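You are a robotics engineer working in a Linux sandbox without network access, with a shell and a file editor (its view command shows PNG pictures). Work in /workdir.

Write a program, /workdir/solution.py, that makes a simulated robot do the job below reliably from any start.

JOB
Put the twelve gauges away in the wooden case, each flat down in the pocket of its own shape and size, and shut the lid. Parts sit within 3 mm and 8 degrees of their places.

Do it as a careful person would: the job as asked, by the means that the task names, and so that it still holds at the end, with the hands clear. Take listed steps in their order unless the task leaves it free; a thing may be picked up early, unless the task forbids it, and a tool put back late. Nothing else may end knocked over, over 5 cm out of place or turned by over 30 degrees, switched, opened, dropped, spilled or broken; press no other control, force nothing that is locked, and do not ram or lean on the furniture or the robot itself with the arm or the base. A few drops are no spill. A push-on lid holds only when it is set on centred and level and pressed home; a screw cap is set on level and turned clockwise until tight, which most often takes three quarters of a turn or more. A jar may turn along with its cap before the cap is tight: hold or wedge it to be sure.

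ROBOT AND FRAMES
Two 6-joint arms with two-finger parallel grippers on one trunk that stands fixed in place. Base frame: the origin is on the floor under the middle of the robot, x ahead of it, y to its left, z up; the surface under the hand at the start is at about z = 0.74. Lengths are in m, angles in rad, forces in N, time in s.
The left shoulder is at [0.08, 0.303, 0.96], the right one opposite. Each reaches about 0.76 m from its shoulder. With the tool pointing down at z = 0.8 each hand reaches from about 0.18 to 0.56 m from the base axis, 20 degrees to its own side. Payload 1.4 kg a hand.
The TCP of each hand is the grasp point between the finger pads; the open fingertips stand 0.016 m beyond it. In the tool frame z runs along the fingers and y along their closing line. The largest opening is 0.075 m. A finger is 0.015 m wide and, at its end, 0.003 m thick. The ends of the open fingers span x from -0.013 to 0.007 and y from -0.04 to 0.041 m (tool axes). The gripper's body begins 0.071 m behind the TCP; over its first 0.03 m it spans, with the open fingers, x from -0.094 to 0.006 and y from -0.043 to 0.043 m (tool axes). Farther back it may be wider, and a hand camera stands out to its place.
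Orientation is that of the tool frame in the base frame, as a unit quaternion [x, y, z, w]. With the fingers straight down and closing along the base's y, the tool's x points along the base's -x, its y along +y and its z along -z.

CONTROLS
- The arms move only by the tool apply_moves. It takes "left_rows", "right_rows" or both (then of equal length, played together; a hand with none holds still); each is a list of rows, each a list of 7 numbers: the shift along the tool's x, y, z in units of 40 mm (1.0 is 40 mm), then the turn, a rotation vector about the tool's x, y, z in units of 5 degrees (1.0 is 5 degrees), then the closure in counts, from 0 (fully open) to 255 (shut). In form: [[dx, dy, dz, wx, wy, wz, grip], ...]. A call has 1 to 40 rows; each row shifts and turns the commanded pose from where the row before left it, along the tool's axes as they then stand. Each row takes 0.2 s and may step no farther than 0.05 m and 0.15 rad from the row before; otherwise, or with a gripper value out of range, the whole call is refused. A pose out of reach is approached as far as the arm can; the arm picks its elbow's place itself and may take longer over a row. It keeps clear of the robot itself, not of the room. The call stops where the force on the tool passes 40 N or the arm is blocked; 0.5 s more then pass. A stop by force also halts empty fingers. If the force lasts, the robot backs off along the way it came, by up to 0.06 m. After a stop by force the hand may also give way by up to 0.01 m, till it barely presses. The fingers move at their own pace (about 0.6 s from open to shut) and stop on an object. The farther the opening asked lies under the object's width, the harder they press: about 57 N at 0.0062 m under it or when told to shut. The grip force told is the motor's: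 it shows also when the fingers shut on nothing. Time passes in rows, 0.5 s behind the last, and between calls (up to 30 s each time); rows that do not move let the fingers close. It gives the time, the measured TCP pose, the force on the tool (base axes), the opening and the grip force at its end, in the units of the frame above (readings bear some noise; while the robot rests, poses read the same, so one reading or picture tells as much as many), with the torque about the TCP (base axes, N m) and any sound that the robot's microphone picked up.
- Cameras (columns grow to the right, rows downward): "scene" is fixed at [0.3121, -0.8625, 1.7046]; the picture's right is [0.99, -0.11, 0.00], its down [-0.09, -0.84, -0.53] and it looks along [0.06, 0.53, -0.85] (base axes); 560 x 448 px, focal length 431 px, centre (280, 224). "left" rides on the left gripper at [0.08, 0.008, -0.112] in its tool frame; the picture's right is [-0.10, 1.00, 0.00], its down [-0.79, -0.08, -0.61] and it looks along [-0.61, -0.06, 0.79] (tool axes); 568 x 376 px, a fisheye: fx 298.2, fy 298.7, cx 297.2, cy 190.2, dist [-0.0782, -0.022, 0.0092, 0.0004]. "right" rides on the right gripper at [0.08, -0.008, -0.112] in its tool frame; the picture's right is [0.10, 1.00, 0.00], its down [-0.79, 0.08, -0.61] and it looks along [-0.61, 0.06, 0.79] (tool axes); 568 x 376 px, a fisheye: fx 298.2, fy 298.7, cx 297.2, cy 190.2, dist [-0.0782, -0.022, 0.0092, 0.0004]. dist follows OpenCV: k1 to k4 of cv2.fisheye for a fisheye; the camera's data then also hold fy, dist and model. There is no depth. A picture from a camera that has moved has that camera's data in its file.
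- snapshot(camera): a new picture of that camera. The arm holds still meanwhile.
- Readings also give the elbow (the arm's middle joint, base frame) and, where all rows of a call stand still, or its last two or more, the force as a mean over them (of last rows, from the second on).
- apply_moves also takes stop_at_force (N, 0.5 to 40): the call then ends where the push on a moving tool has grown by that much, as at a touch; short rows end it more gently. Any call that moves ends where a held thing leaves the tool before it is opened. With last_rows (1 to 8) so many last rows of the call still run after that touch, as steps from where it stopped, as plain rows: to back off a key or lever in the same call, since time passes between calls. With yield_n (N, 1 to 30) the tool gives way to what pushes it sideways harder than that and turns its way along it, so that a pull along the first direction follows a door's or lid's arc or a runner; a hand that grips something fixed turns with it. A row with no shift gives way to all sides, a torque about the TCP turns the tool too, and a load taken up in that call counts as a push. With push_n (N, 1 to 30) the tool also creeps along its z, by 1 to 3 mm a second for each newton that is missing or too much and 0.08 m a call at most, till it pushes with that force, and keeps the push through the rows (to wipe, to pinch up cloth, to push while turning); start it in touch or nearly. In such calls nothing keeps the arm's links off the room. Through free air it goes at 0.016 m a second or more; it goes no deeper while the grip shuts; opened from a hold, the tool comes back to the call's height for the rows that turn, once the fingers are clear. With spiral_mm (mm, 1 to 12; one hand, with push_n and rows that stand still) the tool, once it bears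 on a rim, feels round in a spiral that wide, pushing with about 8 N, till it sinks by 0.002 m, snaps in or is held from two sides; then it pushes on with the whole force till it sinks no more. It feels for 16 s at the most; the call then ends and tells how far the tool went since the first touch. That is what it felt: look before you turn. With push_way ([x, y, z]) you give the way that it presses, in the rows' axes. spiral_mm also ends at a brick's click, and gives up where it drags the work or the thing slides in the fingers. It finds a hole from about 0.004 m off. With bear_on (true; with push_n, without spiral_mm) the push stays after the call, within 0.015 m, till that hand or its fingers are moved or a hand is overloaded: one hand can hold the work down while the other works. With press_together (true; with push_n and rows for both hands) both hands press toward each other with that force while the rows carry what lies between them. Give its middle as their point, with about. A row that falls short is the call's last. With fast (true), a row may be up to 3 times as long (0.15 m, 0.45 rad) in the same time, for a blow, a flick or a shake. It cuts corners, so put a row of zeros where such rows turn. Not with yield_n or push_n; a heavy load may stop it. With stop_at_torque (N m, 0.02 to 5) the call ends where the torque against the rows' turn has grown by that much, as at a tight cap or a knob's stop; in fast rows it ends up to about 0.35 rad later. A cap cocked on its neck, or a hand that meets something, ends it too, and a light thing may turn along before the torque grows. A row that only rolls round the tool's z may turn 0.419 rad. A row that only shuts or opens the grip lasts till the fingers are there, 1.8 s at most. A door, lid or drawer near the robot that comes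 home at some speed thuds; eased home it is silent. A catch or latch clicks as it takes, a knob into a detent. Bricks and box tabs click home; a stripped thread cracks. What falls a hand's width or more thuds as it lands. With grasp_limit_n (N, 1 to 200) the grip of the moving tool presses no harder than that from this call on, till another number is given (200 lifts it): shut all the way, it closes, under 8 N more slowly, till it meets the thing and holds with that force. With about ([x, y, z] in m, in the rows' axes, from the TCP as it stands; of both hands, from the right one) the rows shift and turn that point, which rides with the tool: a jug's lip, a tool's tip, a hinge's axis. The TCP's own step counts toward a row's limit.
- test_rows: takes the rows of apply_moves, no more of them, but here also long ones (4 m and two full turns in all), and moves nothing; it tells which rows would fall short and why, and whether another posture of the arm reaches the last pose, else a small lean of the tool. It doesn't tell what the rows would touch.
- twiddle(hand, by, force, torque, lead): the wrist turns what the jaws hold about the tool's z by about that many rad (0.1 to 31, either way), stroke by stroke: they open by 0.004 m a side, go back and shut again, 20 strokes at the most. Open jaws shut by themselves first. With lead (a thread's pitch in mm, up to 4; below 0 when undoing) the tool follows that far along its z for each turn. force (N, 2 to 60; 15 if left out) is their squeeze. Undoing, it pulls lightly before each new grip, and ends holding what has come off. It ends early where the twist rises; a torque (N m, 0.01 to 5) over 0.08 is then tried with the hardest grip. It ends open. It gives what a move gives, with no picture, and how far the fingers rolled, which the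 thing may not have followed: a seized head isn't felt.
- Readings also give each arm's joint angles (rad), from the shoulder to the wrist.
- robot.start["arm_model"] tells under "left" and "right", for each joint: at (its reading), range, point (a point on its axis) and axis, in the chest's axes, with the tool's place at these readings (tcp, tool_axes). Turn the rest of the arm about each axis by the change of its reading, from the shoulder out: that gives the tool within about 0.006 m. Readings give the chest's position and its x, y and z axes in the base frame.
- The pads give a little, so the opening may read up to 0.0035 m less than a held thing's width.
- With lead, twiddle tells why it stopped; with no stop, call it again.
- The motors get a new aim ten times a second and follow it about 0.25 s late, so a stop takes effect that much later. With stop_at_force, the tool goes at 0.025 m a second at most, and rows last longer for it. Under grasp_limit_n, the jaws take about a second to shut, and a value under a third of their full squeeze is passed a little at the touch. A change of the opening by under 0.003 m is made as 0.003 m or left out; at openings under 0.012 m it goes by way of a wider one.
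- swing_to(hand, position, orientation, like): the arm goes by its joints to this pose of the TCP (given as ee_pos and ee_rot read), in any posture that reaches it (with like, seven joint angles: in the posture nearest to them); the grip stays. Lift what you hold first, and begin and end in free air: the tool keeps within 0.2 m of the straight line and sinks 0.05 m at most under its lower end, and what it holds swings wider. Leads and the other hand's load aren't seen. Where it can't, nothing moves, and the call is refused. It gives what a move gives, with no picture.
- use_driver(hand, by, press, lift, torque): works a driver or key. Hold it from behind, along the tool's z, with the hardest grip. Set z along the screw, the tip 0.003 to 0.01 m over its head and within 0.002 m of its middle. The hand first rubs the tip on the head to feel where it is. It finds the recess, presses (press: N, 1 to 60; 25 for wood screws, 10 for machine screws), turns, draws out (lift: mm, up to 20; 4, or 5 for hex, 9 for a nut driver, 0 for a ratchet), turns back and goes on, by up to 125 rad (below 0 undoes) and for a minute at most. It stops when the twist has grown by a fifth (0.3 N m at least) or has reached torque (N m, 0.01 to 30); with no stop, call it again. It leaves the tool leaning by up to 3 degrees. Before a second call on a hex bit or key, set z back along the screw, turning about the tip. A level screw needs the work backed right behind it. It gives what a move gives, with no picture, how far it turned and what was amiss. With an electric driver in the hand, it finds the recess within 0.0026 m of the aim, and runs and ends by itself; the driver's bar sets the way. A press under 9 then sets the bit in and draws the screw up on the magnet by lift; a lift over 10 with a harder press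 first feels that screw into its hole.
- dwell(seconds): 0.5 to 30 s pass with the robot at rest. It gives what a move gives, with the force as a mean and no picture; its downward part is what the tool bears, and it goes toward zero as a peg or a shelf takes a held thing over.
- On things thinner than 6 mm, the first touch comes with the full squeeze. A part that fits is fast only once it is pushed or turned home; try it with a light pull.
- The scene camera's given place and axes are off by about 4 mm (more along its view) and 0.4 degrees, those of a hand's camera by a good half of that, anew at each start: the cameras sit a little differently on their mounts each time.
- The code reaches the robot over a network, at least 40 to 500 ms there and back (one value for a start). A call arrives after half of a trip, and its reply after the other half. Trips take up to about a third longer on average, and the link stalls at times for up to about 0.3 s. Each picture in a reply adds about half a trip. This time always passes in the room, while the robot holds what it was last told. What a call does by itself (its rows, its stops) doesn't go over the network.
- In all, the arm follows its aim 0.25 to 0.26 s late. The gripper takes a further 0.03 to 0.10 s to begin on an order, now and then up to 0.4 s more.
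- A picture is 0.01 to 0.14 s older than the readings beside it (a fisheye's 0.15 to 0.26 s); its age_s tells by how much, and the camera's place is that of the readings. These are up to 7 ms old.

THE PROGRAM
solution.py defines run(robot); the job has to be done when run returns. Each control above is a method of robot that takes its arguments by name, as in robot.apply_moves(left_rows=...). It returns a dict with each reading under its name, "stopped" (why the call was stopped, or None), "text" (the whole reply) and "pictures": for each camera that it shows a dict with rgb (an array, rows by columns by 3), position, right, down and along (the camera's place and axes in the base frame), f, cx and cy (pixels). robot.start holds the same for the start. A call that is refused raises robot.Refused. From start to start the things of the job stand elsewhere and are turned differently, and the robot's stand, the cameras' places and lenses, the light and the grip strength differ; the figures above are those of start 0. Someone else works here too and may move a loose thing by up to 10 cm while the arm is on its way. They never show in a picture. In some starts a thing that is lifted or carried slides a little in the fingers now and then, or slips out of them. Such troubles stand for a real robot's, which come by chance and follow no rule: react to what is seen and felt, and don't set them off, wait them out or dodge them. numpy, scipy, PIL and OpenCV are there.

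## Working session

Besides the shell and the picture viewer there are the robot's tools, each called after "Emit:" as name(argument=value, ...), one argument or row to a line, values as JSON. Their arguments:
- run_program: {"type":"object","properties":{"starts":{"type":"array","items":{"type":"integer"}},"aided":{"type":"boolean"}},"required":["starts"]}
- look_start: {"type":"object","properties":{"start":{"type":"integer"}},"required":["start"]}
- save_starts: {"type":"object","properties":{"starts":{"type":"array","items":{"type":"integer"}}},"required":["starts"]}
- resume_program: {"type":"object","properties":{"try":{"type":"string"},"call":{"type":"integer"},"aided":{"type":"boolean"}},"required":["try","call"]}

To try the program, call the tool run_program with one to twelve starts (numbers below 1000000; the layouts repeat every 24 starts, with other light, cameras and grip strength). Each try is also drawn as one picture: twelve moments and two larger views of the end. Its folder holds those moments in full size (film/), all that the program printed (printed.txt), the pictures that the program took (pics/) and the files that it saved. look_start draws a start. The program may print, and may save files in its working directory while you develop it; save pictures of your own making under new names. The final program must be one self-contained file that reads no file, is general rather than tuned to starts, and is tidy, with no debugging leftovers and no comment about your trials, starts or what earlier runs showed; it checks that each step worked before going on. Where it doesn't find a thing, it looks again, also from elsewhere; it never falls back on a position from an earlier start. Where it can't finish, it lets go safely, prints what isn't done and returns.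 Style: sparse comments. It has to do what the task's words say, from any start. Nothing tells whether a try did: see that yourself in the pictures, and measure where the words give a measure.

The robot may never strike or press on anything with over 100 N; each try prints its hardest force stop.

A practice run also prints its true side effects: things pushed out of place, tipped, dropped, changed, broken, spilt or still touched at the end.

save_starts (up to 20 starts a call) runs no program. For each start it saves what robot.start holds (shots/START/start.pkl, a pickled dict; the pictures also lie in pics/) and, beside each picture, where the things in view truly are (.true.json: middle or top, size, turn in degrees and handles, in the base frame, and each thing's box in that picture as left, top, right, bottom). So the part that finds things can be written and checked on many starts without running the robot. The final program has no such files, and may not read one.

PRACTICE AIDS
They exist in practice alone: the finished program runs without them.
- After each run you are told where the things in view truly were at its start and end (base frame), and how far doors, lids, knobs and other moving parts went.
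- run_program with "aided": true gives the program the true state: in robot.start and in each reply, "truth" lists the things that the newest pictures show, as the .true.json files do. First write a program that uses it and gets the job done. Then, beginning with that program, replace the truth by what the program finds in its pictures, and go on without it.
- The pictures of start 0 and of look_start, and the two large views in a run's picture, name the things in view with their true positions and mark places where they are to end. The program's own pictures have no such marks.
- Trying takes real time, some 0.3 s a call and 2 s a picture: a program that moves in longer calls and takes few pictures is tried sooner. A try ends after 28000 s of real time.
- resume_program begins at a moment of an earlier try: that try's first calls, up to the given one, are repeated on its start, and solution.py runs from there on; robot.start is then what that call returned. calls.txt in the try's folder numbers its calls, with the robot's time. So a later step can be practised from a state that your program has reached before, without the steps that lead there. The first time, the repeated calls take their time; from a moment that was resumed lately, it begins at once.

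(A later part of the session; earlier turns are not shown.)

```bash
cd /workdir && cat src/e_scene.py src/g_handling.py
```

```text
# ---------------------------------------------------------------- what is where

@dataclass(eq=False)
class Find:
    """Something on the table, with the evidence for each gauge that it may be."""
    votes: dict
    poses: dict
    weight: float = 0.0
    sharpest: float = 0.0

    @property
    def best(self):
        return max(self.votes, key=self.votes.get)

    @property
    def place(self):
        return self.poses[self.best][:3, 3]

    def add(self, matches, weight):
        for match in {match.gauge: match for match in reversed(matches)}.values():
            self.votes[match.gauge] = self.votes.get(match.gauge, 0) + weight * match.score
            if weight > 0.7 * self.sharpest or match.gauge not in self.poses:
                self.poses[match.gauge] = match.pose
        self.weight += weight
        self.sharpest = max(self.sharpest, weight)


class Scene:
    def __init__(self, robot):
        self.robot = robot
        self.belief = Belief()
        self.arms = {name: Arm(robot, name, self.belief) for name in SIDES}
        self.mounts, self.finger_fits = {}, dict.fromkeys(SIDES, 0)
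        self.finds, self.lying, self.seated, self.held = [], {}, set(), None
        self.table_votes, self.covered = np.zeros((2, *FLOOR.shape[:2]))
        self.table, self.open_view = None, {}
        pictures = robot.start["pictures"]
        self.belief.put("scene camera", camera_pose(pictures["scene"]), [0.003, 0.003, 0.006, 0.005, 0.005, 0.005])
        for name, arm in self.arms.items():
            self.mounts[name] = inv(forward(arm.side, arm.reading)) @ camera_pose(pictures[name])
            self.belief.put(arm.camera, self.mounts[name], [0.0014, 0.0014, 0.0028, 0.004, 0.004, 0.004], name)
        self.belief.put("case", np.eye(4), np.zeros(6))
        self.belief.put("lid", lid_frame(LID_OPEN), [0, 0, 0, 0.04, 0, 0], "case")

    @property
    def case(self):
        return self.belief.pose("case")

    @property
    def lid_angle(self):
        lid = self.belief.value["lid"]
        return np.arctan2(lid[1, 2], lid[1, 1])

    def poses(self):
        return {**self.lying, **{gauge: self.case @ gauge.seat for gauge in GAUGES if gauge in self.seated}}

    def solids(self, but=None):
        return case_solids(self.case, self.lid_angle) + [
            Solid(pose, gauge.box, gauge.round) for gauge, pose in self.poses().items() if gauge is not but]

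    def gauge_hulls(self, but=()):
        poses = self.poses() | ({self.held: self.belief.pose("gauge")} if self.held else {})
        return [carry(pose, gauge_hull(gauge)) for gauge, pose in poses.items() if gauge not in but]

    def lid_hulls(self):
        return list(carry(self.belief.pose("lid"), np.array(lid_hulls())))

    def case_hulls(self):
        tiles = [corners((x - 0.055, y - 0.0525, -0.032), (x + 0.055, y + 0.0525, 0))
                 for x in (-0.11, 0, 0.11) for y in (-0.0525, 0.0525)]
        return list(carry(self.case, np.array(tiles))) + self.lid_hulls()

    def snap(self, camera, data=None):
        data = data or self.robot.snapshot(camera=camera)["pictures"][camera]
        picture = Picture(camera + " camera", data)
        hulls = []
        for name, arm in self.arms.items():
            if name == camera:
                self.belief.read(name, inverse(arm.side, picture.pose @ inv(self.mounts[name])))
                if arm.opening > WIDE - 0.0005 and self.finger_fits[name] < 2:
                    self.track_fingers(picture, arm)
                hulls += [carry(arm.pose, part) for part in hand_hulls(arm.side, arm.opening)]
            else:
                hulls += [at + size * BALL for at, size in zip(*arm_balls(arm.side, arm.q, arm.opening))]
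        if camera == "scene":
            hulls += [solid.corners() for solid in TRUNK]
        picture.pose = self.belief.pose(picture.camera)
        picture.clear = picture.without(hulls)
        picture.balance()
        if camera in self.arms and (camera not in self.open_view or self.arms[camera].opening > WIDE - 0.002):
            self.open_view[camera] = copy.copy(picture)
        return picture

    def expect(self, picture, name):
        T, H = self.belief.relative(name, picture.camera)
        return T, H @ self.belief.P @ H.T

    def calibrated(self, picture):
        return np.trace(self.expect(picture, "case")[1][3:, 3:]) < 0.03 ** 2

    def accept(self, picture, name, fit, slack=np.zeros((6, 6))):
        H = self.belief.relative(name, picture.camera)[1]
        self.belief.correct(fit.root @ H, fit.evidence, np.eye(6) + fit.root @ slack @ fit.root.T)
        picture.pose = self.belief.pose(picture.camera)

    def track_fingers(self, picture, arm):
        edges = open_hand_edges(arm.side)
        fit = fit_edges(picture, picture.clear, lambda eye: edges, *self.expect(picture, arm.name), (18, 10, 6, 3, 2))
        if fit.share > 0.8:
            self.accept(picture, arm.name, fit)
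            self.finger_fits[arm.name] += 1

    def fit_case(self, picture):
        T, prior = self.expect(picture, "case")
        mask = picture.without(self.gauge_hulls() + self.lid_hulls())
        fit = fit_edges(picture, mask, case_edges, T, prior, (8, 4, 2.5, 2))
        if fit.share < 0.7 and fit.visible > 30:
            votes = felt_votes(picture, picture.clear)
            for first in np.random.default_rng(0).multivariate_normal(np.zeros(6), prior, 4) * np.c_[:4] / 2:
                rough = fit_felt(picture, votes, T, prior, first)
                again = fit_edges(picture, picture.clear, case_edges, T, prior, (8, 6, 4, 2.5, 2), rough)
                fit = max(fit, again, key=lambda f: f.matched * f.share)
                if fit.share > 0.7:
                    break
        return fit

    def track_case(self, picture):
        fit = self.fit_case(picture)
        good = fit.matched > 35 and fit.share > 0.5
        if good:
            self.accept(picture, "case", fit)
        return good

    def find_case(self, pictures):
        guess = guess_case(sum(seen_from_above(p, felt_votes(p, p.clear), RIM) for p in pictures))
        scores = []
        for pose in (guess, guess @ rot(2, np.pi)):
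            self.belief.put("case", pose, on_table(0.03, 0.15))
            scores.append(sum(self.fit_case(picture).matched for picture in pictures))
        self.belief.put("case", guess @ rot(2, np.pi * np.argmax(scores)), on_table(0.03, 0.15))
        return any([self.track_case(picture) for picture in pictures])

    def fit_gauge(self, picture, gauge, reaches=(5, 3, 2, 1.5), doubt=np.zeros(6), guess=None):
        eye, pose = picture.pose[:3, 3], self.belief.pose("gauge")
        hulls = [] if self.held else self.gauge_hulls([gauge]) + self.case_hulls()
        mask = picture.without([hull for hull in hulls if norm(hull - eye).min() < norm(pose[:3, 3] - eye)])
        T, prior = self.expect(picture, "gauge")
        return fit_edges(picture, mask, functools.partial(gauge_edges, gauge), T, prior + np.diag(np.square(doubt)),
                         reaches, to_vector(inv(pose) @ (pose if guess is None else guess)))

    def accept_gauge(self, picture, fit):
        sight = inv(self.expect(picture, "gauge")[0])[:3, 3]
        slack = np.diag(np.square([0.0002] * 3 + [0.012] * 3))
        slack[:3, :3] += 0.02 ** 2 * np.outer(sight, sight)
        self.accept(picture, "gauge", fit, slack)

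    def track_gauge(self, picture, gauge, guess=None):
        fit = self.fit_gauge(picture, gauge, guess=guess)
        good = fit.share > 0.5 and fit.matched > 5
        if good:
            self.accept_gauge(picture, fit)
        return good

    def look(self, arm):
        picture = self.snap(arm.name)
        self.track_case(picture)
        if self.held:
            self.belief.loosen("gauge", [0.0002] * 3 + [0.003] * 3)
            self.track_gauge(picture, self.held)
        return picture

    def map_table(self, picture, mask):
        smooth = cv2.blur(picture.rgb, (3, 3))
        votes = np.where(is_table(smooth), smooth[..., 2] > 0.7 * TABLE_COLOUR[2], -0.7) * mask
        eye = picture.pose[:3, 3]
        steep = norm(FLOOR - eye[:2]) < 2 * (eye[2] - TABLE)
        self.table_votes += seen_from_above(picture, votes.astype(np.float32), TABLE) * steep
        region = cv2.morphologyEx((self.table_votes > 0.3).astype(np.uint8), cv2.MORPH_OPEN, disc(3))
        labels = cv2.connectedComponents(region)[1]
        beside_case = labels[(norm(FLOOR - self.case[:2, 3]) < 0.25) & (labels > 0)]
        if len(beside_case):
            hull = cv2.convexHull(FLOOR[np.isin(labels, beside_case)].astype(np.float32))
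            self.table = cv2.approxPolyDP(hull, 0.005, True)[:, 0].astype(float)

    def inset(self, points):
        """How far points lie inside the table's edge."""
        return np.min(np.sum((self.table - points[..., None, :2]) * normals_of(self.table), -1), -1)

    def survey(self, picture):
        """Bring the list of things on the table up to date with a picture."""
        picture.pose = self.belief.pose(picture.camera)
        if not self.calibrated(picture):
            return
        mask = picture.without(self.case_hulls() + self.gauge_hulls(self.lying))
        self.map_table(picture, mask)
        self.covered = np.maximum(self.covered, view_quality(picture, mask, FLOOR.reshape(-1, 2)).reshape(self.covered.shape))
        busy = (picture.edges[0] > 0.9) & mask
        rows, columns = np.nonzero(busy)
        self.finds = [find for find in self.finds if not seen_bare(picture, mask, busy, find)]
        busy[rows, columns] = self.inset(picture.ground(np.c_[columns, rows], TABLE)) > 0.012
        wanted = [gauge for gauge in (*GAUGES, REST) if gauge not in self.seated and gauge is not self.held]
        for matches in recognise(picture, gauge_evidence(picture, mask), busy, wanted):
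            best = matches[0]
            near = [find for find in self.finds if (find.best is REST) == (best.gauge is REST)
                    and norm(find.place[:2] - best.pose[:2, 3]) < max(0.024, best.gauge.radius)]
            if not near:
                self.finds.append(Find({}, {}))
            shape = silhouette(picture, best.gauge, best.pose)
            visible = mask[shape].sum() / (shape.sum() + 1)
            weight = best.share * visible ** 4 / max(norm((picture.pose - best.pose)[:3, 3]), 0.15) * picture.focal[0]
            (near or self.finds)[-1].add(matches, weight / 1000)
        self.name_finds(wanted)

    def name_finds(self, wanted):
        votes = np.array([[find.votes.get(gauge, 0) / (find.weight + 0.1) for gauge in wanted] for find in self.finds])
        self.lying = {}
        for row, column in zip(*linear_sum_assignment(votes.reshape(-1, len(wanted)), True)):
            if votes[row, column] > 0.7 * votes[row].max():
                self.lying[wanted[column]] = self.finds[row].poses[wanted[column]]


def view_quality(picture, mask, spots):
    """From 0 to 1: how well a gauge at each spot on the table would show."""
    points = raised(spots, TABLE + 0.012)
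    sight = picture.pose[:3, 3] - points
    scale = picture.focal[0] / norm(sight)
    u, v = np.clip(picture.pixels(points), 0, np.array(mask.shape[::-1]) - 1).astype(int).T
    room = cv2.distanceTransform(mask, cv2.DIST_L2, 3)[v, u] / scale
    return np.clip(room / 0.015 - 0.6, 0, 1) * np.clip(scale * unit(sight)[:, 2] / 700, 0, 1)


def seen_bare(picture, mask, busy, find):
    shape = cv2.dilate(silhouette(picture, find.best, find.poses[find.best]).astype(np.uint8), disc(3)) > 0
    return shape.sum() > 250 and mask[shape].mean() > 0.85 and busy[shape].sum() < 0.5 * np.sqrt(shape.sum())
# ---------------------------------------------------------------- handling gauges

PARKED = np.array([0.35, -0.35, 1.95, 1.25, 0.0, 0.0])


@functools.cache
def grasps(gauge):
    """Tool poses in the gauge's frame, the widths they close on, and which are alike by its symmetry."""
    count = {1: 2, 2: 4}.get(gauge.turns, gauge.turns)
    sphere = gauge.shape == "ball"
    index, tilt, bank = grid(np.arange(count), np.arange(-36, 65, 4), [-30, -15, 0, 15, 30] if sphere else [0])
    yaw = index * 2 * np.pi / count + (np.pi / 6 if count == 6 else 0)
    pinch = shift(gauge.balance, 0, gauge.radius if sphere else 0.0205)
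    widths = np.ptp(gauge.outline @ [-np.sin(yaw), np.cos(yaw)], axis=0)
    kinds = (index % (count // gauge.turns) * 1000 + tilt) * (not sphere)
    return pinch @ aim(yaw, np.radians(tilt), np.radians(bank)), widths.round(4), kinds


def strain(arm, q):
    low, high = arm.limits
    return np.exp(-np.minimum(q - low, high - q).clip(0) / 0.08).sum(-1) + 0.3 * q[..., 4] ** 2 + 0.1 * q[..., 5] ** 2


def grasp_costs(arm, gauge, pose, solids, spare):
    """Cost of each grasp of a gauge at a pose; infinite where the arm cannot take it."""
    tools, widths, _ = grasps(gauge)
    tools = pose @ tools
    q, above = inverse(arm.side, tools), inverse(arm.side, up(0.02) @ tools)
    possible = arm.reaches(q) & arm.reaches(above, 0.03)
    costs = np.full(len(tools), np.inf)
    for width in np.unique(widths[possible]):
        some = possible & (widths == width)
        space = Space(arm.side, solids, min(WIDE, width + spare))
        gap = np.minimum(space.clearance(q[some]), space.clearance(above[some]) + 0.004)
        costs[some] = np.where(gap > 0, 4 * np.exp(-gap.clip(0) / 0.003), np.inf)
    return costs + strain(arm, q) + (lean_of(tools) / (0.8 if gauge.shape == "ball" else 0.45)) ** 2


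def clamped(gauge, in_hand, grasp):
    """Where shut jaws leave a gauge: in their middle, square to the pads."""
    middle = up(gauge.radius if gauge.shape == "ball" else gauge.height - 0.005)
    centred = in_hand @ middle
    centred[1, 3] = 0
    centred[:3, :3] = cv2.Rodrigues(np.cross((in_hand @ grasp)[:3, 1], [0, 1, 0]))[0] @ in_hand[:3, :3]
    return centred @ inv(middle)


class Hands:
    def __init__(self, scene):
        self.scene, self.belief, self.arms = scene, scene.belief, list(scene.arms.values())

    def other(self, arm):
        return self.arms[arm is self.arms[0]]

    def space(self, arm, but=None):
        other, held = self.other(arm), self.scene.held
        load = load_balls(held, self.belief.value["gauge"]) if held and self.belief.parent["gauge"] == arm.name else None
        return Space(arm.side, self.scene.solids(but), max(arm.opening, arm.asked_opening), load,
                     arm_balls(other.side, other.q, other.opening))

    def park(self, arm):
        goal = PARKED * [arm.side, 1, 1, 1, 1, 1]
        if np.abs(arm.q - goal).max() > 0.1:
            arm.travel(self.space(arm), goal)

    def go(self, arm, pose, pace=1.0):
        self.park(self.other(arm))
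        arm.travel(self.space(arm), arm.solve(pose), pace)

    def viewpoints(self, arm, spots):
        """Postures to look from, how well each shows the spots, and how much it shows of the case."""
        swing, out, height, tilt, turn = grid(np.arange(-1.2, 1.1, 0.3), [0.22, 0.32, 0.42, 0.52, 0.6], [0.9, 1.03],
                                              [-0.2, 0.15, 0.5, 0.85], [-1.2, 0, 1.2])
        q = inverse(arm.side, flat(*shoulder(arm.side)[:2], 0, arm.side * swing) @ shift(out, 0, height)
                    @ aim(0, tilt) @ rot(2, turn))
        q = q[arm.reaches(q)]
        q = q[self.space(arm).headroom(q) > MARGIN + 0.003]
        q = q[np.random.default_rng(0).permutation(len(q))[:110]]
        picture, case, lid = self.scene.open_view[arm.name], self.scene.case_hulls(), self.scene.lid_hulls()
        pockets = carry(self.scene.case, np.array([gauge.seat[:3, 3] for gauge in GAUGES]))[:, :2]
        for posture in q:
            picture.pose = forward(arm.side, posture) @ self.belief.value[arm.camera]
            inside = (inv(self.belief.pose("lid")) @ picture.pose)[2, 3] < 0.03
            yield (arm, posture, view_quality(picture, picture.without(case), spots),
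                   view_quality(picture, picture.without(lid), pockets).mean() * (1 if inside else 0.3))

    def look_from(self, arm, posture):
        self.park(self.other(arm))
        arm.asked_opening = WIDE
        arm.travel(self.space(arm), posture)
        self.scene.survey(self.scene.look(arm))

    def search(self, enough):
        """Look at the parts of the table not yet seen well, the most telling view first."""
        scene = self.scene
        for arm in self.arms:
            self.park(arm)
        cells = np.zeros(scene.covered.shape, bool)
        cells[::3, ::3] = True
        cells &= (scene.inset(FLOOR) > 0.02) & (norm(np.abs(FLOOR) - shoulder(1)[:2]) < 0.74)
        views = [view for arm in self.arms for view in self.viewpoints(arm, FLOOR[cells])]
        for arm in self.arms:
            own = sorted((view for view in views if view[0] is arm), key=lambda view: -view[3])
            for view in own[:3]:
                if not scene.calibrated(scene.open_view[arm.name]):
                    self.look_from(*view[:2])
        arm = None
        for _ in range(12):
            gains = [np.maximum(quality.clip(0, 0.7) - scene.covered[cells], 0).sum() * min(1, 0.6 + of_case)
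                     * (1 if hand is arm else 0.5) for hand, _, quality, of_case in views]
            log('   gain', max(gains), len(scene.lying))
            if max(gains) < enough(): 
                break
            arm, posture, _, _ = views.pop(np.argmax(gains))
            self.look_from(arm, posture)

    def way_out(self, arm, tool, distance, but=None):
        """The shift by which the tool best leaves a pose, or comes to it."""
        back = -tool[:3, 2]
        ways = unit(np.array([[0, 0, 1], back + [0, 0, 1], back, back - [0, 0, 0.35], [1, 0, 0.6]]))
        moves = shift(*(distance * ways).T)
        q = inverse(arm.side, moves @ tool)
        gaps = np.minimum(self.space(arm, but).clearance(q), 0.012)
        return moves[np.argmax(gaps + arm.reaches(q, 0.03) - 0.0005 * np.arange(len(ways)))]

    def pick(self, arm, gauge, index):
        scene, belief = self.scene, self.belief
        grasp, width, _ = (column[index] for column in grasps(gauge))
        belief.put("gauge", scene.lying[gauge], on_table(0.005, 0 if gauge.round else 0.12))
        away = self.way_out(arm, scene.lying[gauge] @ grasp, 0.03 + gauge.height / 2, gauge)
        arm.asked_opening = WIDE
        self.go(arm, away @ scene.lying[gauge] @ grasp)
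        picture = scene.look(arm)
        scene.survey(picture)
        planned, found = belief.pose("gauge"), scene.lying.get(gauge)
        if found is None or norm((found - planned)[:3, 3]) > 0.015:
            raise Trouble(f"the {gauge.name} is not where it was")
        turn = wrap(yaw_of(found) - yaw_of(planned), 2 * np.pi / gauge.turns) * (not gauge.round)
        belief.put("gauge", flat(*found[:3, 3], yaw_of(planned) + turn),
                   on_table(0.004, 0.08 * (not gauge.round), 0.002 * (found[2, 3] > TABLE + 0.004)))
        if abs(turn) > 0.2 or not scene.track_gauge(picture, gauge):
            raise Trouble(f"the {gauge.name} does not look as expected")
        arm.asked_opening = min(WIDE, width + 0.022)
        target = up(0.004) @ belief.pose("gauge") @ grasp
        arm.follow(arm.solve(np.array([shift(*u * away[:3, 3]) @ target for u in (0.75, 0.5, 0.25, 0)])), 0.35)
        arm.learn_drag()
        if not scene.track_gauge(scene.look(arm), gauge):
            raise Trouble(f"the {gauge.name} has moved")
        arm.settle(belief.pose("gauge") @ grasp, 0.0012)
        arm.jaws(0)
        if not -0.005 < arm.opening - width < 0.002:
            raise Trouble(f"the grip on the {gauge.name} is not its width")
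        belief.put("gauge", clamped(gauge, inv(arm.pose) @ belief.pose("gauge"), grasp),
                   [0.001, 0.001, 0.0012] + [0.015 * (gauge.shape != "ball")] * 2 + [0.012 * (not gauge.round)], arm.name)
        scene.held = gauge
        del scene.lying[gauge]
        arm.follow(arm.solve(np.array([up(0.008) @ arm.pose, away @ arm.pose])), 0.4)
        scene.look(arm)

    def insert(self, arm, gauge, index):
        scene, belief = self.scene, self.belief
        planned = grasps(gauge)[0][index]
        turn = rot(2, np.round(yaw_of(planned @ belief.value["gauge"]) * gauge.turns / (2 * np.pi)) * 2 * np.pi / gauge.turns)
        if gauge.shape == "ball":
            centre = (belief.value["gauge"] @ up(gauge.radius))[:3, 3]
            belief.put("gauge", shift(*centre - PINCH) @ inv(planned), [0.001] * 3 + [0] * 3, arm.name)

        def tool(height):
            return scene.case @ gauge.seat @ up(height) @ turn @ inv(belief.value["gauge"])

        def offset():
            return to_vector(inv(scene.case @ gauge.seat) @ belief.pose("gauge") @ inv(turn))

        self.go(arm, tool(gauge.depth + 0.018), 0.8)
        scene.look(arm)
        for attempt in range(4):
            for _ in range(4):
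                arm.settle(tool(gauge.depth + 0.004), 0.0004, 4)
                log('  settled', offset() * 1e3)
                scene.look(arm)
                log('  looked ', offset() * 1e3)
                if norm(offset()[:2]) < 0.0006 and abs(offset()[5]) < 0.015:
                    break
            arm.slide(tool(gauge.depth - 0.007), 0.08)
            log('  down   ', offset() * 1e3, (arm.command - arm.reading) * 1e3)
            scene.look(arm)
            log('  looked ', offset() * 1e3)
            if offset()[2] < gauge.depth - 0.0035:
                break
        arm.slide(tool(0.0), 0.1)
        log('  home   ', offset() * 1e3, (arm.command - arm.reading) * 1e3)
        arm.jaws(arm.opening + 0.009)
        scene.held = None
        scene.seated.add(gauge)
        arm.slide(self.way_out(arm, arm.pose, 0.035, gauge) @ arm.pose, 0.4)
        scene.look(arm)
```

```bash
cd /workdir && cat src/d_vision.py dev/hook.py dev/r1.py
```

```text
# ---------------------------------------------------------------- pictures

TABLE_COLOUR = np.array([160, 172, 180], np.float32)
# z, back edge and thickness of a finger at its sections
FINGER = ((0.015, -0.004, 0.003), (-0.011, -0.023, 0.0075), (-0.048, -0.049, 0.023), (-0.064, -0.058, 0.0255))


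def hand_hulls(side, opening):
    half = opening / 2
    sections = [corners((back, half, z), (0.006, half + thick, z)) for z, back, thick in FINGER]
    finger = [np.vstack(pair) for pair in zip(sections, sections[1:])]
    rack = corners((-0.03, half - 0.033, -0.074), (0.006, half + 0.025, -0.064)) * [1, side, 1]
    body = corners((-0.04, -0.043, -0.11), (-0.001, 0.043, -0.07))
    return finger + [part * [1, -1, 1] for part in finger] + [rack, body]


def camera_pose(data):
    T = shift(*data["position"])
    T[:3, :3] = Rotation.from_matrix(np.array([data["right"], data["down"], data["along"]]).T).as_matrix()
    return T


def sample(image, pixels):
    table = pixels.reshape(len(pixels), -1, 2).astype(np.float32)
    return cv2.remap(image, table, None, cv2.INTER_LINEAR).reshape(pixels.shape[:-1] + image.shape[2:])


def disc(radius):
    return cv2.getStructuringElement(cv2.MORPH_ELLIPSE, (2 * radius + 1, 2 * radius + 1))


def is_felt(c):
    return (c[..., 0] > 2.1 * c[..., 1] + 3) & (c[..., 1] - c[..., 2] < 0.1 * c[..., 0] + 2)


def is_table(c):
    r, g, b = np.moveaxis(c / TABLE_COLOUR, -1, 0)
    return (b > 0.87 * r) & (b > 0.92 * g) & (r + b > 1.83 * g) & (g > 0.4)


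class Picture:
    def __init__(self, camera, data):
        self.camera = camera
        self.rgb = data["rgb"].astype(np.float32)
        self.focal = np.array([data["f"], data.get("fy", data["f"])])
        self.centre = np.array([data["cx"], data["cy"]]) - 0.5
        self.dist = data.get("dist")
        self.pose = camera_pose(data)
        rows, columns = np.indices(self.rgb.shape[:2])
        self.clear = np.zeros(rows.shape, np.uint8)
        self.clear[2:-2, 2:-2] = 1
        if self.dist is not None:
            self.clear[np.hypot(columns - self.centre[0], rows - self.centre[1]) > 0.955 * data["f"]] = 0

    def edges(self):
        return edge_maps(self)

    def bend(self, angle):
        if self.dist is None:
            return np.tan(np.minimum(angle, 1.3))
        return angle * np.polyval([*self.dist[::-1], 1], np.minimum(angle, 1.4) ** 2)

    def project(self, points):
        across = norm(points[..., :2]) + 1e-12
        scale = self.bend(np.arctan2(across, points[..., 2])) / across
        return points[..., :2] * scale[..., None] * self.focal + self.centre

    def pixels(self, points):
        return self.project(carry(inv(self.pose), points))

    def ground(self, pixels, height):
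        """Where the rays through pixels meet a level plane."""
        across = (pixels - self.centre) / self.focal
        angles = np.linspace(0, 1.3, 400)
        angle = np.interp(norm(across), self.bend(angles), angles)[..., None]
        rays = np.concatenate([unit(across) * np.sin(angle), np.cos(angle)], -1) @ self.pose[:3, :3].T
        return self.pose[:3, 3] + rays * (height - self.pose[2, 3]) / np.minimum(rays[..., 2:], -1e-3)

    def balance(self):
        """Take out cast and exposure, going by the pale table top ahead of the robot."""
        pixels = self.pixels(np.stack(grid(np.arange(0.22, 0.8, 0.01), np.arange(-0.55, 0.5, 0.01), TABLE), -1))[None]
        colours = sample(cv2.blur(self.rgb, (5, 5)), pixels)[sample(self.clear, pixels) > 0]
        colours = colours[(colours[:, 2] > 0.7 * colours[:, 0]) & (colours[:, 2] > 60)]
        if len(colours) > 100:
            self.rgb *= TABLE_COLOUR / np.median(colours[colours[:, 2] >= np.median(colours[:, 2])], 0)

    def without(self, hulls, margin=3):
        """Mask of the clear pixels outside the given convex bodies."""
        hidden = np.zeros_like(self.clear)
        for hull in hulls:
            local = carry(inv(self.pose), hull)
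            local = local[local[:, 2] > -0.3 * norm(local)]
            if len(local) > 2:
                cv2.fillConvexPoly(hidden, cv2.convexHull(self.project(local).round().astype(np.int32)), 1)
        return self.clear & (1 - cv2.dilate(hidden, disc(margin)))


# ---------------------------------------------------------------- edge models
# A row holds a piece's middle, half its span, the colour step from its left to its right (zero: any) and a weight.

ANY, TO_LIGHT, TO_FELT, TO_WOOD, TO_TABLE = np.array([[0, 0, 0], [0.4] * 3, [1, -0.7, 0], [-0.3, 1, 0], [-0.3, 0, 1]])


def pieces(starts, ends, length, step=ANY, weights=1.0):
    counts = np.maximum(np.round(norm(ends - starts) / length), 1).astype(int) * (np.asarray(weights) > 0)
    which = np.repeat(np.arange(len(starts)), counts)
    span = (ends - starts)[which] / counts[which, None]
    place = np.arange(len(which)) - (np.cumsum(counts) - counts)[which] + 0.5
    return np.c_[starts[which] + place[:, None] * span, 0.42 * span, np.tile(step, (len(which), 1)),
                 np.broadcast_to(weights, len(starts))[which]]


def raised(outline, z):
    return np.c_[outline, np.full(len(outline), z)]


def loop(outline, z, length, step=ANY, weights=1.0):
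    return pieces(raised(outline, z), raised(np.roll(outline, -1, 0), z), length, step, weights)


def normals_of(outline):
    return unit(np.roll(outline, -1, 0) - outline)[:, ::-1] * [1, -1]


def widened(outline, by):
    after = normals_of(outline)
    before = np.roll(after, 1, 0)
    return outline + by * (before + after) / (1 + np.sum(before * after, 1))[:, None]


def open_hand_edges(side):
    inner = [[-36.8, 38.6, -24], [-28.6, 38.6, -10], [-11.3, 38.6, 14]]
    outer = [[6, 41.1, 12], [6, 45.15, -11], [6, 52.15, -28], [6, 58.9, -44]]
    rack, heel = [[6, 11.5, -63.8], [6, 25.5, -63.8]], [[0, 66, -60], [-20, 66, -60]]
    body = [[-1, 1, -70.7], [-1, 21, -70.7]]
    lines = [(np.array(line) * [1, s, 1])[::s] / 1000
             for s, more in ((side, [rack]), (-side, [heel, body])) for line in [inner, outer] + more]
    return np.vstack([pieces(line[1:], line[:-1], 0.003, TO_LIGHT, 0.3) for line in lines])


LABELS = np.array([
    [-116.38, -85.03, 7.29, 5.66], [-103.31, -85.53, 13.65, 4.45], [-30.65, -85.06, 16.32, 5.61],
    [-12.42, -85.52, 14.29, 4.47], [36.53, -85.08, 6.24, 5.78], [49.42, -85.52, 14.31, 4.5],
    [115.86, -84.92, 14.73, 6.13], [-112.46, -39.03, 37.9, 5.57], [-26.15, -33.63, 28.93, 5.55],
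    [45.83, -28.05, 29.04, 5.6], [115.95, -26.24, 36.82, 5.58], [-112.39, 43.79, 38.67, 4.84],
    [-36.2, 47.28, 38.73, 5.74], [36.02, 50.46, 38.9, 5.73], [114.02, 48.94, 36.14, 5.95]]) / 1000
FELT = rectangle(0.31284, 0.19234)


def pocket_outline(gauge):
    outline = gauge.outline * (0.89 if gauge.shape == "ball" else 1.0)
    return widened(outline, PLAY - 0.00005) * (1.006 if gauge.round else 1.0) + gauge.pocket


FELT_EDGES = loop(FELT, -0.0001, 0.012, TO_WOOD)
INSERT_EDGES = np.vstack(
    [loop(pocket_outline(gauge), INSERT, 0.008, TO_FELT) for gauge in GAUGES]
    + [loop(polygon(gauge.bore - 0.0027, 14)[::-1] + gauge.pocket, INSERT, 0.008, TO_FELT)
       for gauge in GAUGES if gauge.bore]
    + [loop(rectangle(*box[2:])[::-1] + box[:2], -0.0013, 0.01, TO_WOOD, 0.5) for box in LABELS])


def case_edges(eye):
    outline = rectangle(0.3298, 0.2098)
    facing = np.sum(normals_of(outline) * (eye[:2] - outline), 1) > 0
    return np.vstack([FELT_EDGES, INSERT_EDGES, loop(outline, -0.0005, 0.012, TO_TABLE, ~facing * [1, 1, 0, 1]),
                      loop(rectangle(0.329, 0.209), -0.0293, 0.012, TO_TABLE, 0.3 * facing)])


def prism_edges(outline, low, high, eye, length, smooth=False):
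    """Outline pieces count in full, those between two visible faces by half."""
    squareness = np.sum(normals_of(outline) * (eye[:2] - outline), 1) / norm(eye)
    facing, plain = squareness > 0, squareness > 0.12
    parts = [loop(outline, z, length, ANY, np.where(facing, 0.5 * plain, 1) if seen else 1.0 * facing)
             for z, seen in ((high, eye[2] > high), (low, eye[2] < low))]
    upright = (facing != np.roll(facing, 1)) + (0 if smooth else 0.5) * (plain & np.roll(plain, 1))
    return np.vstack(parts + [pieces(raised(outline, low), raised(outline, high), length, ANY, upright)])


def gauge_edges(gauge, eye):
    if gauge.shape == "ball":
        sight = eye - [0, 0, gauge.radius]
        near = gauge.radius / norm(sight)
        across = unit(np.cross(sight, [0.01, 0.02, 1]))
        axes = np.array([across, np.cross(unit(sight), across), unit(sight)])
        rim = gauge.radius * (raised(polygon(1.003 * np.sqrt(1 - near ** 2), 32), near) @ axes + [0, 0, 1])
        return pieces(rim, np.roll(rim, -1, 0), 1.0)
    edges = prism_edges(gauge.outline * (1.006 if gauge.round else 1), 0, gauge.height, eye, 0.006, gauge.round)
    if gauge.shape == "vee":
        groove = np.array([[[x, y, 0.028], [x, 0, 0.0172]] for x in (-0.022, 0.022) for y in (-0.011, 0.011)])
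        open_to_eye = eye[2] - 0.0172 > np.sign(groove[:, 0, 1]) * eye[1]
        edges = np.vstack([edges[(edges[:, 2] < 0.0279) | (np.abs(edges[:, 1]) > 0.011)],
                           pieces(groove[:, 0], groove[:, 1], 0.006, ANY, 0.7 * open_to_eye)])
    if gauge.bore:
        bore = polygon(1.006 * gauge.bore, 24)
        through = norm(bore + (eye[:2] - bore) * gauge.height / eye[2]) < gauge.bore - 0.002
        edges = np.vstack([edges, loop(bore, gauge.height, 1.0, ANY, 0.5), loop(bore, 0, 1.0, ANY, 0.7 * through)])
    return edges


BALL = np.vstack([raised(polygon(np.cos(angle), 12), np.sin(angle)) for angle in np.arange(-3, 4) / 2])


def gauge_hull(gauge):
    if gauge.shape == "ball":
        return gauge.radius * (BALL + [0, 0, 1])
    return np.vstack([raised(gauge.outline, 0), raised(gauge.outline, gauge.height)])


def box_edges(box, eye, length):
    (x0, y0, low), (x1, y1, high) = box
    return prism_edges(np.array([[x0, y0], [x1, y0], [x1, y1], [x0, y1]]), low, high, eye, length)


def lid_edges(eye):
    return box_edges(LID_BOX, eye, 0.012)


def lid_hulls():
    outline = raised(rectangle(0.321, 0.201) - [0, 0.107], 0.02)
    rails = pieces(outline, np.roll(outline, -1, 0), 0.055)
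    halves = np.abs(rails[:, 3:6]) * 1.2 + [0.0045, 0.0045, 0.02]
    return [corners(at - half, at + half) for at, half in zip(rails[:, :3], halves)] + [corners(*TAB_BOX)]


# ---------------------------------------------------------------- fitting

def edge_frames(picture, T, edges):
    """Pixels, normals and half spans of pieces, and how each moves along its normal with the pose."""
    points = edges[:, :3]
    pixels = picture.project(carry(T, points + 1e-5 * np.eye(4, 3)[:, None]))
    slopes = (pixels[:3] - pixels[3]) / 1e-5
    spans = np.einsum("kni,nk->ni", slopes, edges[:, 3:6])
    normals = unit(spans)[:, ::-1] * [-1, 1]
    pull = np.einsum("kni,ni->nk", slopes, normals)
    return pixels[3], normals, spans, np.c_[pull, np.cross(points, pull)]


def find_steps(picture, mask, edges, pixels, normals, spans, reach):
    """For each piece: how far off the best colour step lies, how clear it is, and whether it could be seen."""
    offsets = np.arange(-reach - 2, reach + 2.01, 0.5)
    across = pixels[:, None] + offsets[:, None] * normals[:, None]
    spots = across[:, :, None] + np.linspace(-1, 1, 7)[:, None] * spans[:, None, None]
    colour = sample(picture.rgb, spots).mean(2)
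    free = sample(mask, spots[:, 4:-4, ::3]).min(2) > 0
    change = colour[:, 4:] - colour[:, :-4]
    rise = np.where(edges[:, 6:9].any(1)[:, None], np.einsum("nkc,nc->nk", change, edges[:, 6:9]),
                    0.6 * norm(2 * change - change.mean(2, keepdims=True)))
    peak = rise[:, 2:-2]
    strength = peak / (3 + 0.05 * colour[:, 4:-4].max(2)) * ((peak >= rise[:, 1:-3]) & (peak > rise[:, 3:-1]) & free)
    best = np.argmax(np.minimum(strength, 3 + 0.1 * strength) * (strength > 0.8)
                     * np.exp(-(offsets[4:-4] / reach) ** 2), 1)
    rows = np.arange(len(edges))
    before, at, after = (rise[rows, best + k] for k in (1, 2, 3))
    clarity = np.clip((strength[rows, best] - 0.8) / 1.5, 0, 1)
    found = offsets[best + 4] + 0.25 * (before - after) / np.minimum(before - 2 * at + after, -1e-6)
    visible = free[:, free.shape[1] // 2]
    return found * (clarity > 0), clarity * visible, visible


@dataclass
class Fit:
    deviation: np.ndarray
    root: np.ndarray
    evidence: np.ndarray
    matched: float
    visible: float

    @property
    def share(self):
        return self.matched / max(self.visible, 1e-9)


def fit_edges(picture, mask, model, T, prior, reaches, deviation=np.zeros(6)):
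    """Move a model, expected at T in the camera with covariance `prior`, onto the picture's edges."""
    stiffness = np.linalg.inv(prior + 1e-12 * np.eye(6))
    for reach in reaches:
        now = T @ from_vector(deviation)
        edges = model(inv(now)[:3, 3])
        pixels, normals, spans, J = edge_frames(picture, now, edges)
        found, clarity, visible = find_steps(picture, mask, edges, pixels, normals, spans, reach)
        step = np.zeros(6)
        for tolerance in reach * np.array([0.8, 0.5, 0.35, 0.3, 0.3]):
            weights = 2 * clarity * edges[:, 9] / (1 + ((found - J @ step) / tolerance) ** 2) ** 2
            information = J.T @ (J * weights[:, None])
            step = np.linalg.solve(information + stiffness, J.T @ (weights * found) - stiffness @ deviation)
        deviation = to_vector(from_vector(deviation) @ from_vector(step))
    misses = found - J @ step
    root = np.linalg.cholesky(information + 1e-3 * np.eye(6)).T
    evidence = root @ deviation + np.linalg.solve(root.T, J.T @ (weights * misses))
    return Fit(deviation, root, evidence, np.sum(edges[:, 9] * (clarity > 0.1) * (np.abs(misses) < 1.0)),
               np.sum(edges[:, 9] * visible))


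def felt_votes(picture, mask):
    """+1 on the red insert, below zero on what cannot be it, 0 where the view is blocked."""
    smooth = cv2.GaussianBlur(picture.rgb, (0, 0), 1)
    felt = cv2.morphologyEx(is_felt(smooth).astype(np.uint8), cv2.MORPH_OPEN, disc(1))
    felt = cv2.morphologyEx(felt, cv2.MORPH_CLOSE, disc(7)) > 0
    return (np.where(felt, 1, np.where(is_table(smooth), -1, -0.4)) * mask).astype(np.float32)


def fit_felt(picture, votes, T, prior, deviation):
    """Rough pose of the case from the border of the red region."""
    stiffness = np.linalg.inv(prior + 1e-12 * np.eye(6))
    for reach in (60, 40, 25, 14):
        pixels, normals, _, J = edge_frames(picture, T @ from_vector(deviation), FELT_EDGES)
        offsets = np.arange(-reach, reach + 1)
        profile = sample(votes, pixels[:, None] + offsets[:, None] * normals[:, None])
        best, rows = np.clip(np.argmax(np.cumsum(profile, 1), 1), 4, 2 * reach - 4), np.arange(len(J))
        sure = (profile[rows, best - 2] > 0.5) & (profile[rows, best + 2] < -0.2) & (profile[rows, best + 4] < -0.2)
        step = np.zeros(6)
        for tolerance in reach * np.array([1, 0.5, 0.25, 0.15]):
            weights = 0.1 * sure / (1 + ((offsets[best] - J @ step) / tolerance) ** 2) ** 2
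            step = np.linalg.solve(J.T @ (J * weights[:, None]) + stiffness,
                                   J.T @ (weights * offsets[best]) - stiffness @ deviation)
        deviation = to_vector(from_vector(deviation) @ from_vector(step))
    return deviation


CELL = 0.005
FLOOR = np.stack(np.meshgrid(np.arange(0.0, 1.1, CELL), np.arange(-1.0, 1.0, CELL), indexing="ij"), -1)


def seen_from_above(picture, image, height):
    return sample(image, picture.pixels(np.dstack([FLOOR, np.full(FLOOR.shape[:2], height)])))


def guess_case(votes):
    """Pose of the case, but for a half turn, from votes on the plane of its rim."""
    best = -np.inf, None
    cells = np.stack(np.meshgrid(*[np.arange(-40, 41) * CELL] * 2, indexing="ij"), -1)
    for yaw in np.radians(np.arange(0, 180, 4)):
        inside = np.all(np.abs(cells @ rot(2, yaw)[:2, :2]) < FELT[2], -1).astype(np.float32)
        score = cv2.filter2D(votes, -1, inside, borderType=cv2.BORDER_CONSTANT)
        if score.max() > best[0]:
            best = score.max(), flat(*FLOOR.reshape(-1, 2)[score.argmax()], RIM, yaw)
    return best[1]
import pickle as _pk, copy as _copy, time as _time, traceback as _tb, os as _os
cv2.setNumThreads(1)
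np.set_printoptions(linewidth=220,suppress=True,precision=1)
_LOG=[None,0.0,0,None]
def log(*a):
    if _LOG[0] is None: _LOG[0]=open('log.txt','w')
    print('%6.1f'%_LOG[1],*a,file=_LOG[0],flush=True)
class Spy:
    def __init__(s,robot):
        s.r=robot;s.start=robot.start;s.Refused=robot.Refused;s.truth={};s.n=0;s.f=open('calls.pkl','wb');s.see(robot.start);_LOG[3]=s;_pk.dump(('start',{},robot.start),s.f)
    def see(s,r):
        for t in r.get('truth') or []: s.truth[t['name']]=t
        if 't' in r: _LOG[1]=r['t']
    def __getattr__(s,k):
        def f(**kw):
            s.n+=1
            try: r=getattr(s.r,k)(**kw)
            except s.Refused as e: log('REFUSED',k,str(e)[:200]);raise
            s.see(r);s.last=r;_pk.dump((k,kw,{a:b for a,b in r.items() if a!='pictures'}),s.f);s.f.flush()
            if r.get('stopped'): log('STOPPED call',s.n,r['stopped'])
            for l in r['text'].split('\n'):
                if k!='snapshot' and l and not l.startswith(('t:','left_','right_','chest','left joints','right joints')): log('TEXT',l[:200])
            return r
        return f
_snap=Scene.snap
def _spysnap(self,camera,data=None):
    data=data or self.robot.snapshot(camera=camera)['pictures'][camera]
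    _LOG[2]+=1;_os.makedirs('st',exist_ok=True)
    r=self.robot;self.robot=None
    for a in self.arms.values(): a.robot=None
    _pk.dump(dict(cam=camera,data=data,truth=dict(r.truth),call=r.n,belief=vars(self.belief),arms={n:{k:v for k,v in vars(a).items() if k!='belief'} for n,a in self.arms.items()},
        lying={g.name:p for g,p in self.lying.items()},seated=[g.name for g in self.seated],held=self.held and self.held.name,table=self.table,ff=dict(self.finger_fits)),open('st/%03d.pkl'%_LOG[2],'wb'))
    self.robot=r
    for a in self.arms.values(): a.robot=r
    log('   pic',_LOG[2],camera,'call',r.n)
    return _snap(self,camera,data)
Scene.snap=_spysnap
_acc=Scene.accept
def _spyacc(self,picture,name,fit,*a):
    log('     fit',name,'%d/%d'%(fit.matched,fit.visible),fit.deviation*1e3);return _acc(self,picture,name,fit,*a)
Scene.accept=_spyacc
def true_pose(g):
    t=_LOG[3].truth.get(g.name)
    return t and flat(*t['centre'][:2],t['centre'][2]-g.height/2,np.radians(t['yaw'])*(not g.round))
def true_case():
    c=_LOG[3].truth['gauge case'];return flat(*c['centre'][:2],RIM,np.radians(c['yaw']))
ab=lambda g:''.join(w[0] for w in g.name.split())
def report(S):
    A=S.case@inv(true_case());out=[];n=0
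    for g in GAUGES+(REST,):
        Q=true_pose(g)
        if g in S.seated or g is S.held: continue
        if g not in S.lying: out.append('-'+ab(g));continue
        if Q is None: out.append('?'+ab(g));continue
        Q=A@Q;d=norm((Q-S.lying[g])[:3,3])*1e3;y=0 if g.round else abs(np.degrees(wrap(yaw_of(Q)-yaw_of(S.lying[g]),2*np.pi/g.turns)))
        if d>8 or y>8: out.append('!%s %.0fmm %.0fdeg'%(ab(g),d,y))
        else: n+=1
    return n,len(S.finds)-len(S.lying),' '.join(out)
def run(robot):
    robot=Spy(robot);S=Scene(robot);H=Hands(S)
    P=[S.snap(c,robot.start['pictures'][c]) for c in('scene','left','right')];S.find_case(P)
    for p in P: S.survey(p)
    for a in H.arms: H.park(a)
    p=S.snap('scene');S.track_case(p);S.survey(p)
    H.search(lambda:60)
    log('case err',to_vector(inv(true_case())@S.case)*1e3,report(S))
    fails={};a=None
    while True:
        best=(25,);last=a
        for g in S.lying:
            if fails.get(g,0)>1 or g is REST: continue
            sol=S.solids(g);low=[Solid(up(-.012)@S.case,CASE_BOX)]+sol[1:];k=grasps(g)[2]
            for a in H.arms:
                c1=grasp_costs(a,g,S.lying[g],sol,.018)
                if not np.isfinite(c1.min()): continue
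                c2=grasp_costs(a,g,S.case@g.seat,low,.008);i=np.flatnonzero(c1<99);j=np.flatnonzero(c2<99)
                if not len(j): continue
                C=c1[i,None]+c2[j]+99*(k[i,None]!=k[j]);m,n=np.unravel_index(C.argmin(),C.shape)
                if C.min()+(a is not last)*2<best[0]: best=(C.min()+(a is not last)*2,g,a,i[m],j[n])
        if len(best)==1: break
        c,g,a,i,j=best;log('==',g.name,a.name,'%.1f'%c,grasps(g)[2][i],'cpu %.0f'%_time.process_time(),report(S))
        try:
            H.pick(a,g,i);log('  width %.1f'%(a.opening*1e3));H.insert(a,g,j);log('  TRUE',to_vector(inv(true_case()@g.seat)@true_pose(g))[:3]*1e3,robot.truth[g.name]['tilt'])
        except Trouble as e:
            log('TROUBLE',e);fails[g]=fails.get(g,0)+1
            if S.held: break
            a.jaws(min(WIDE,a.opening+.02))
    print(len(S.seated),'cpu',_time.process_time())
```

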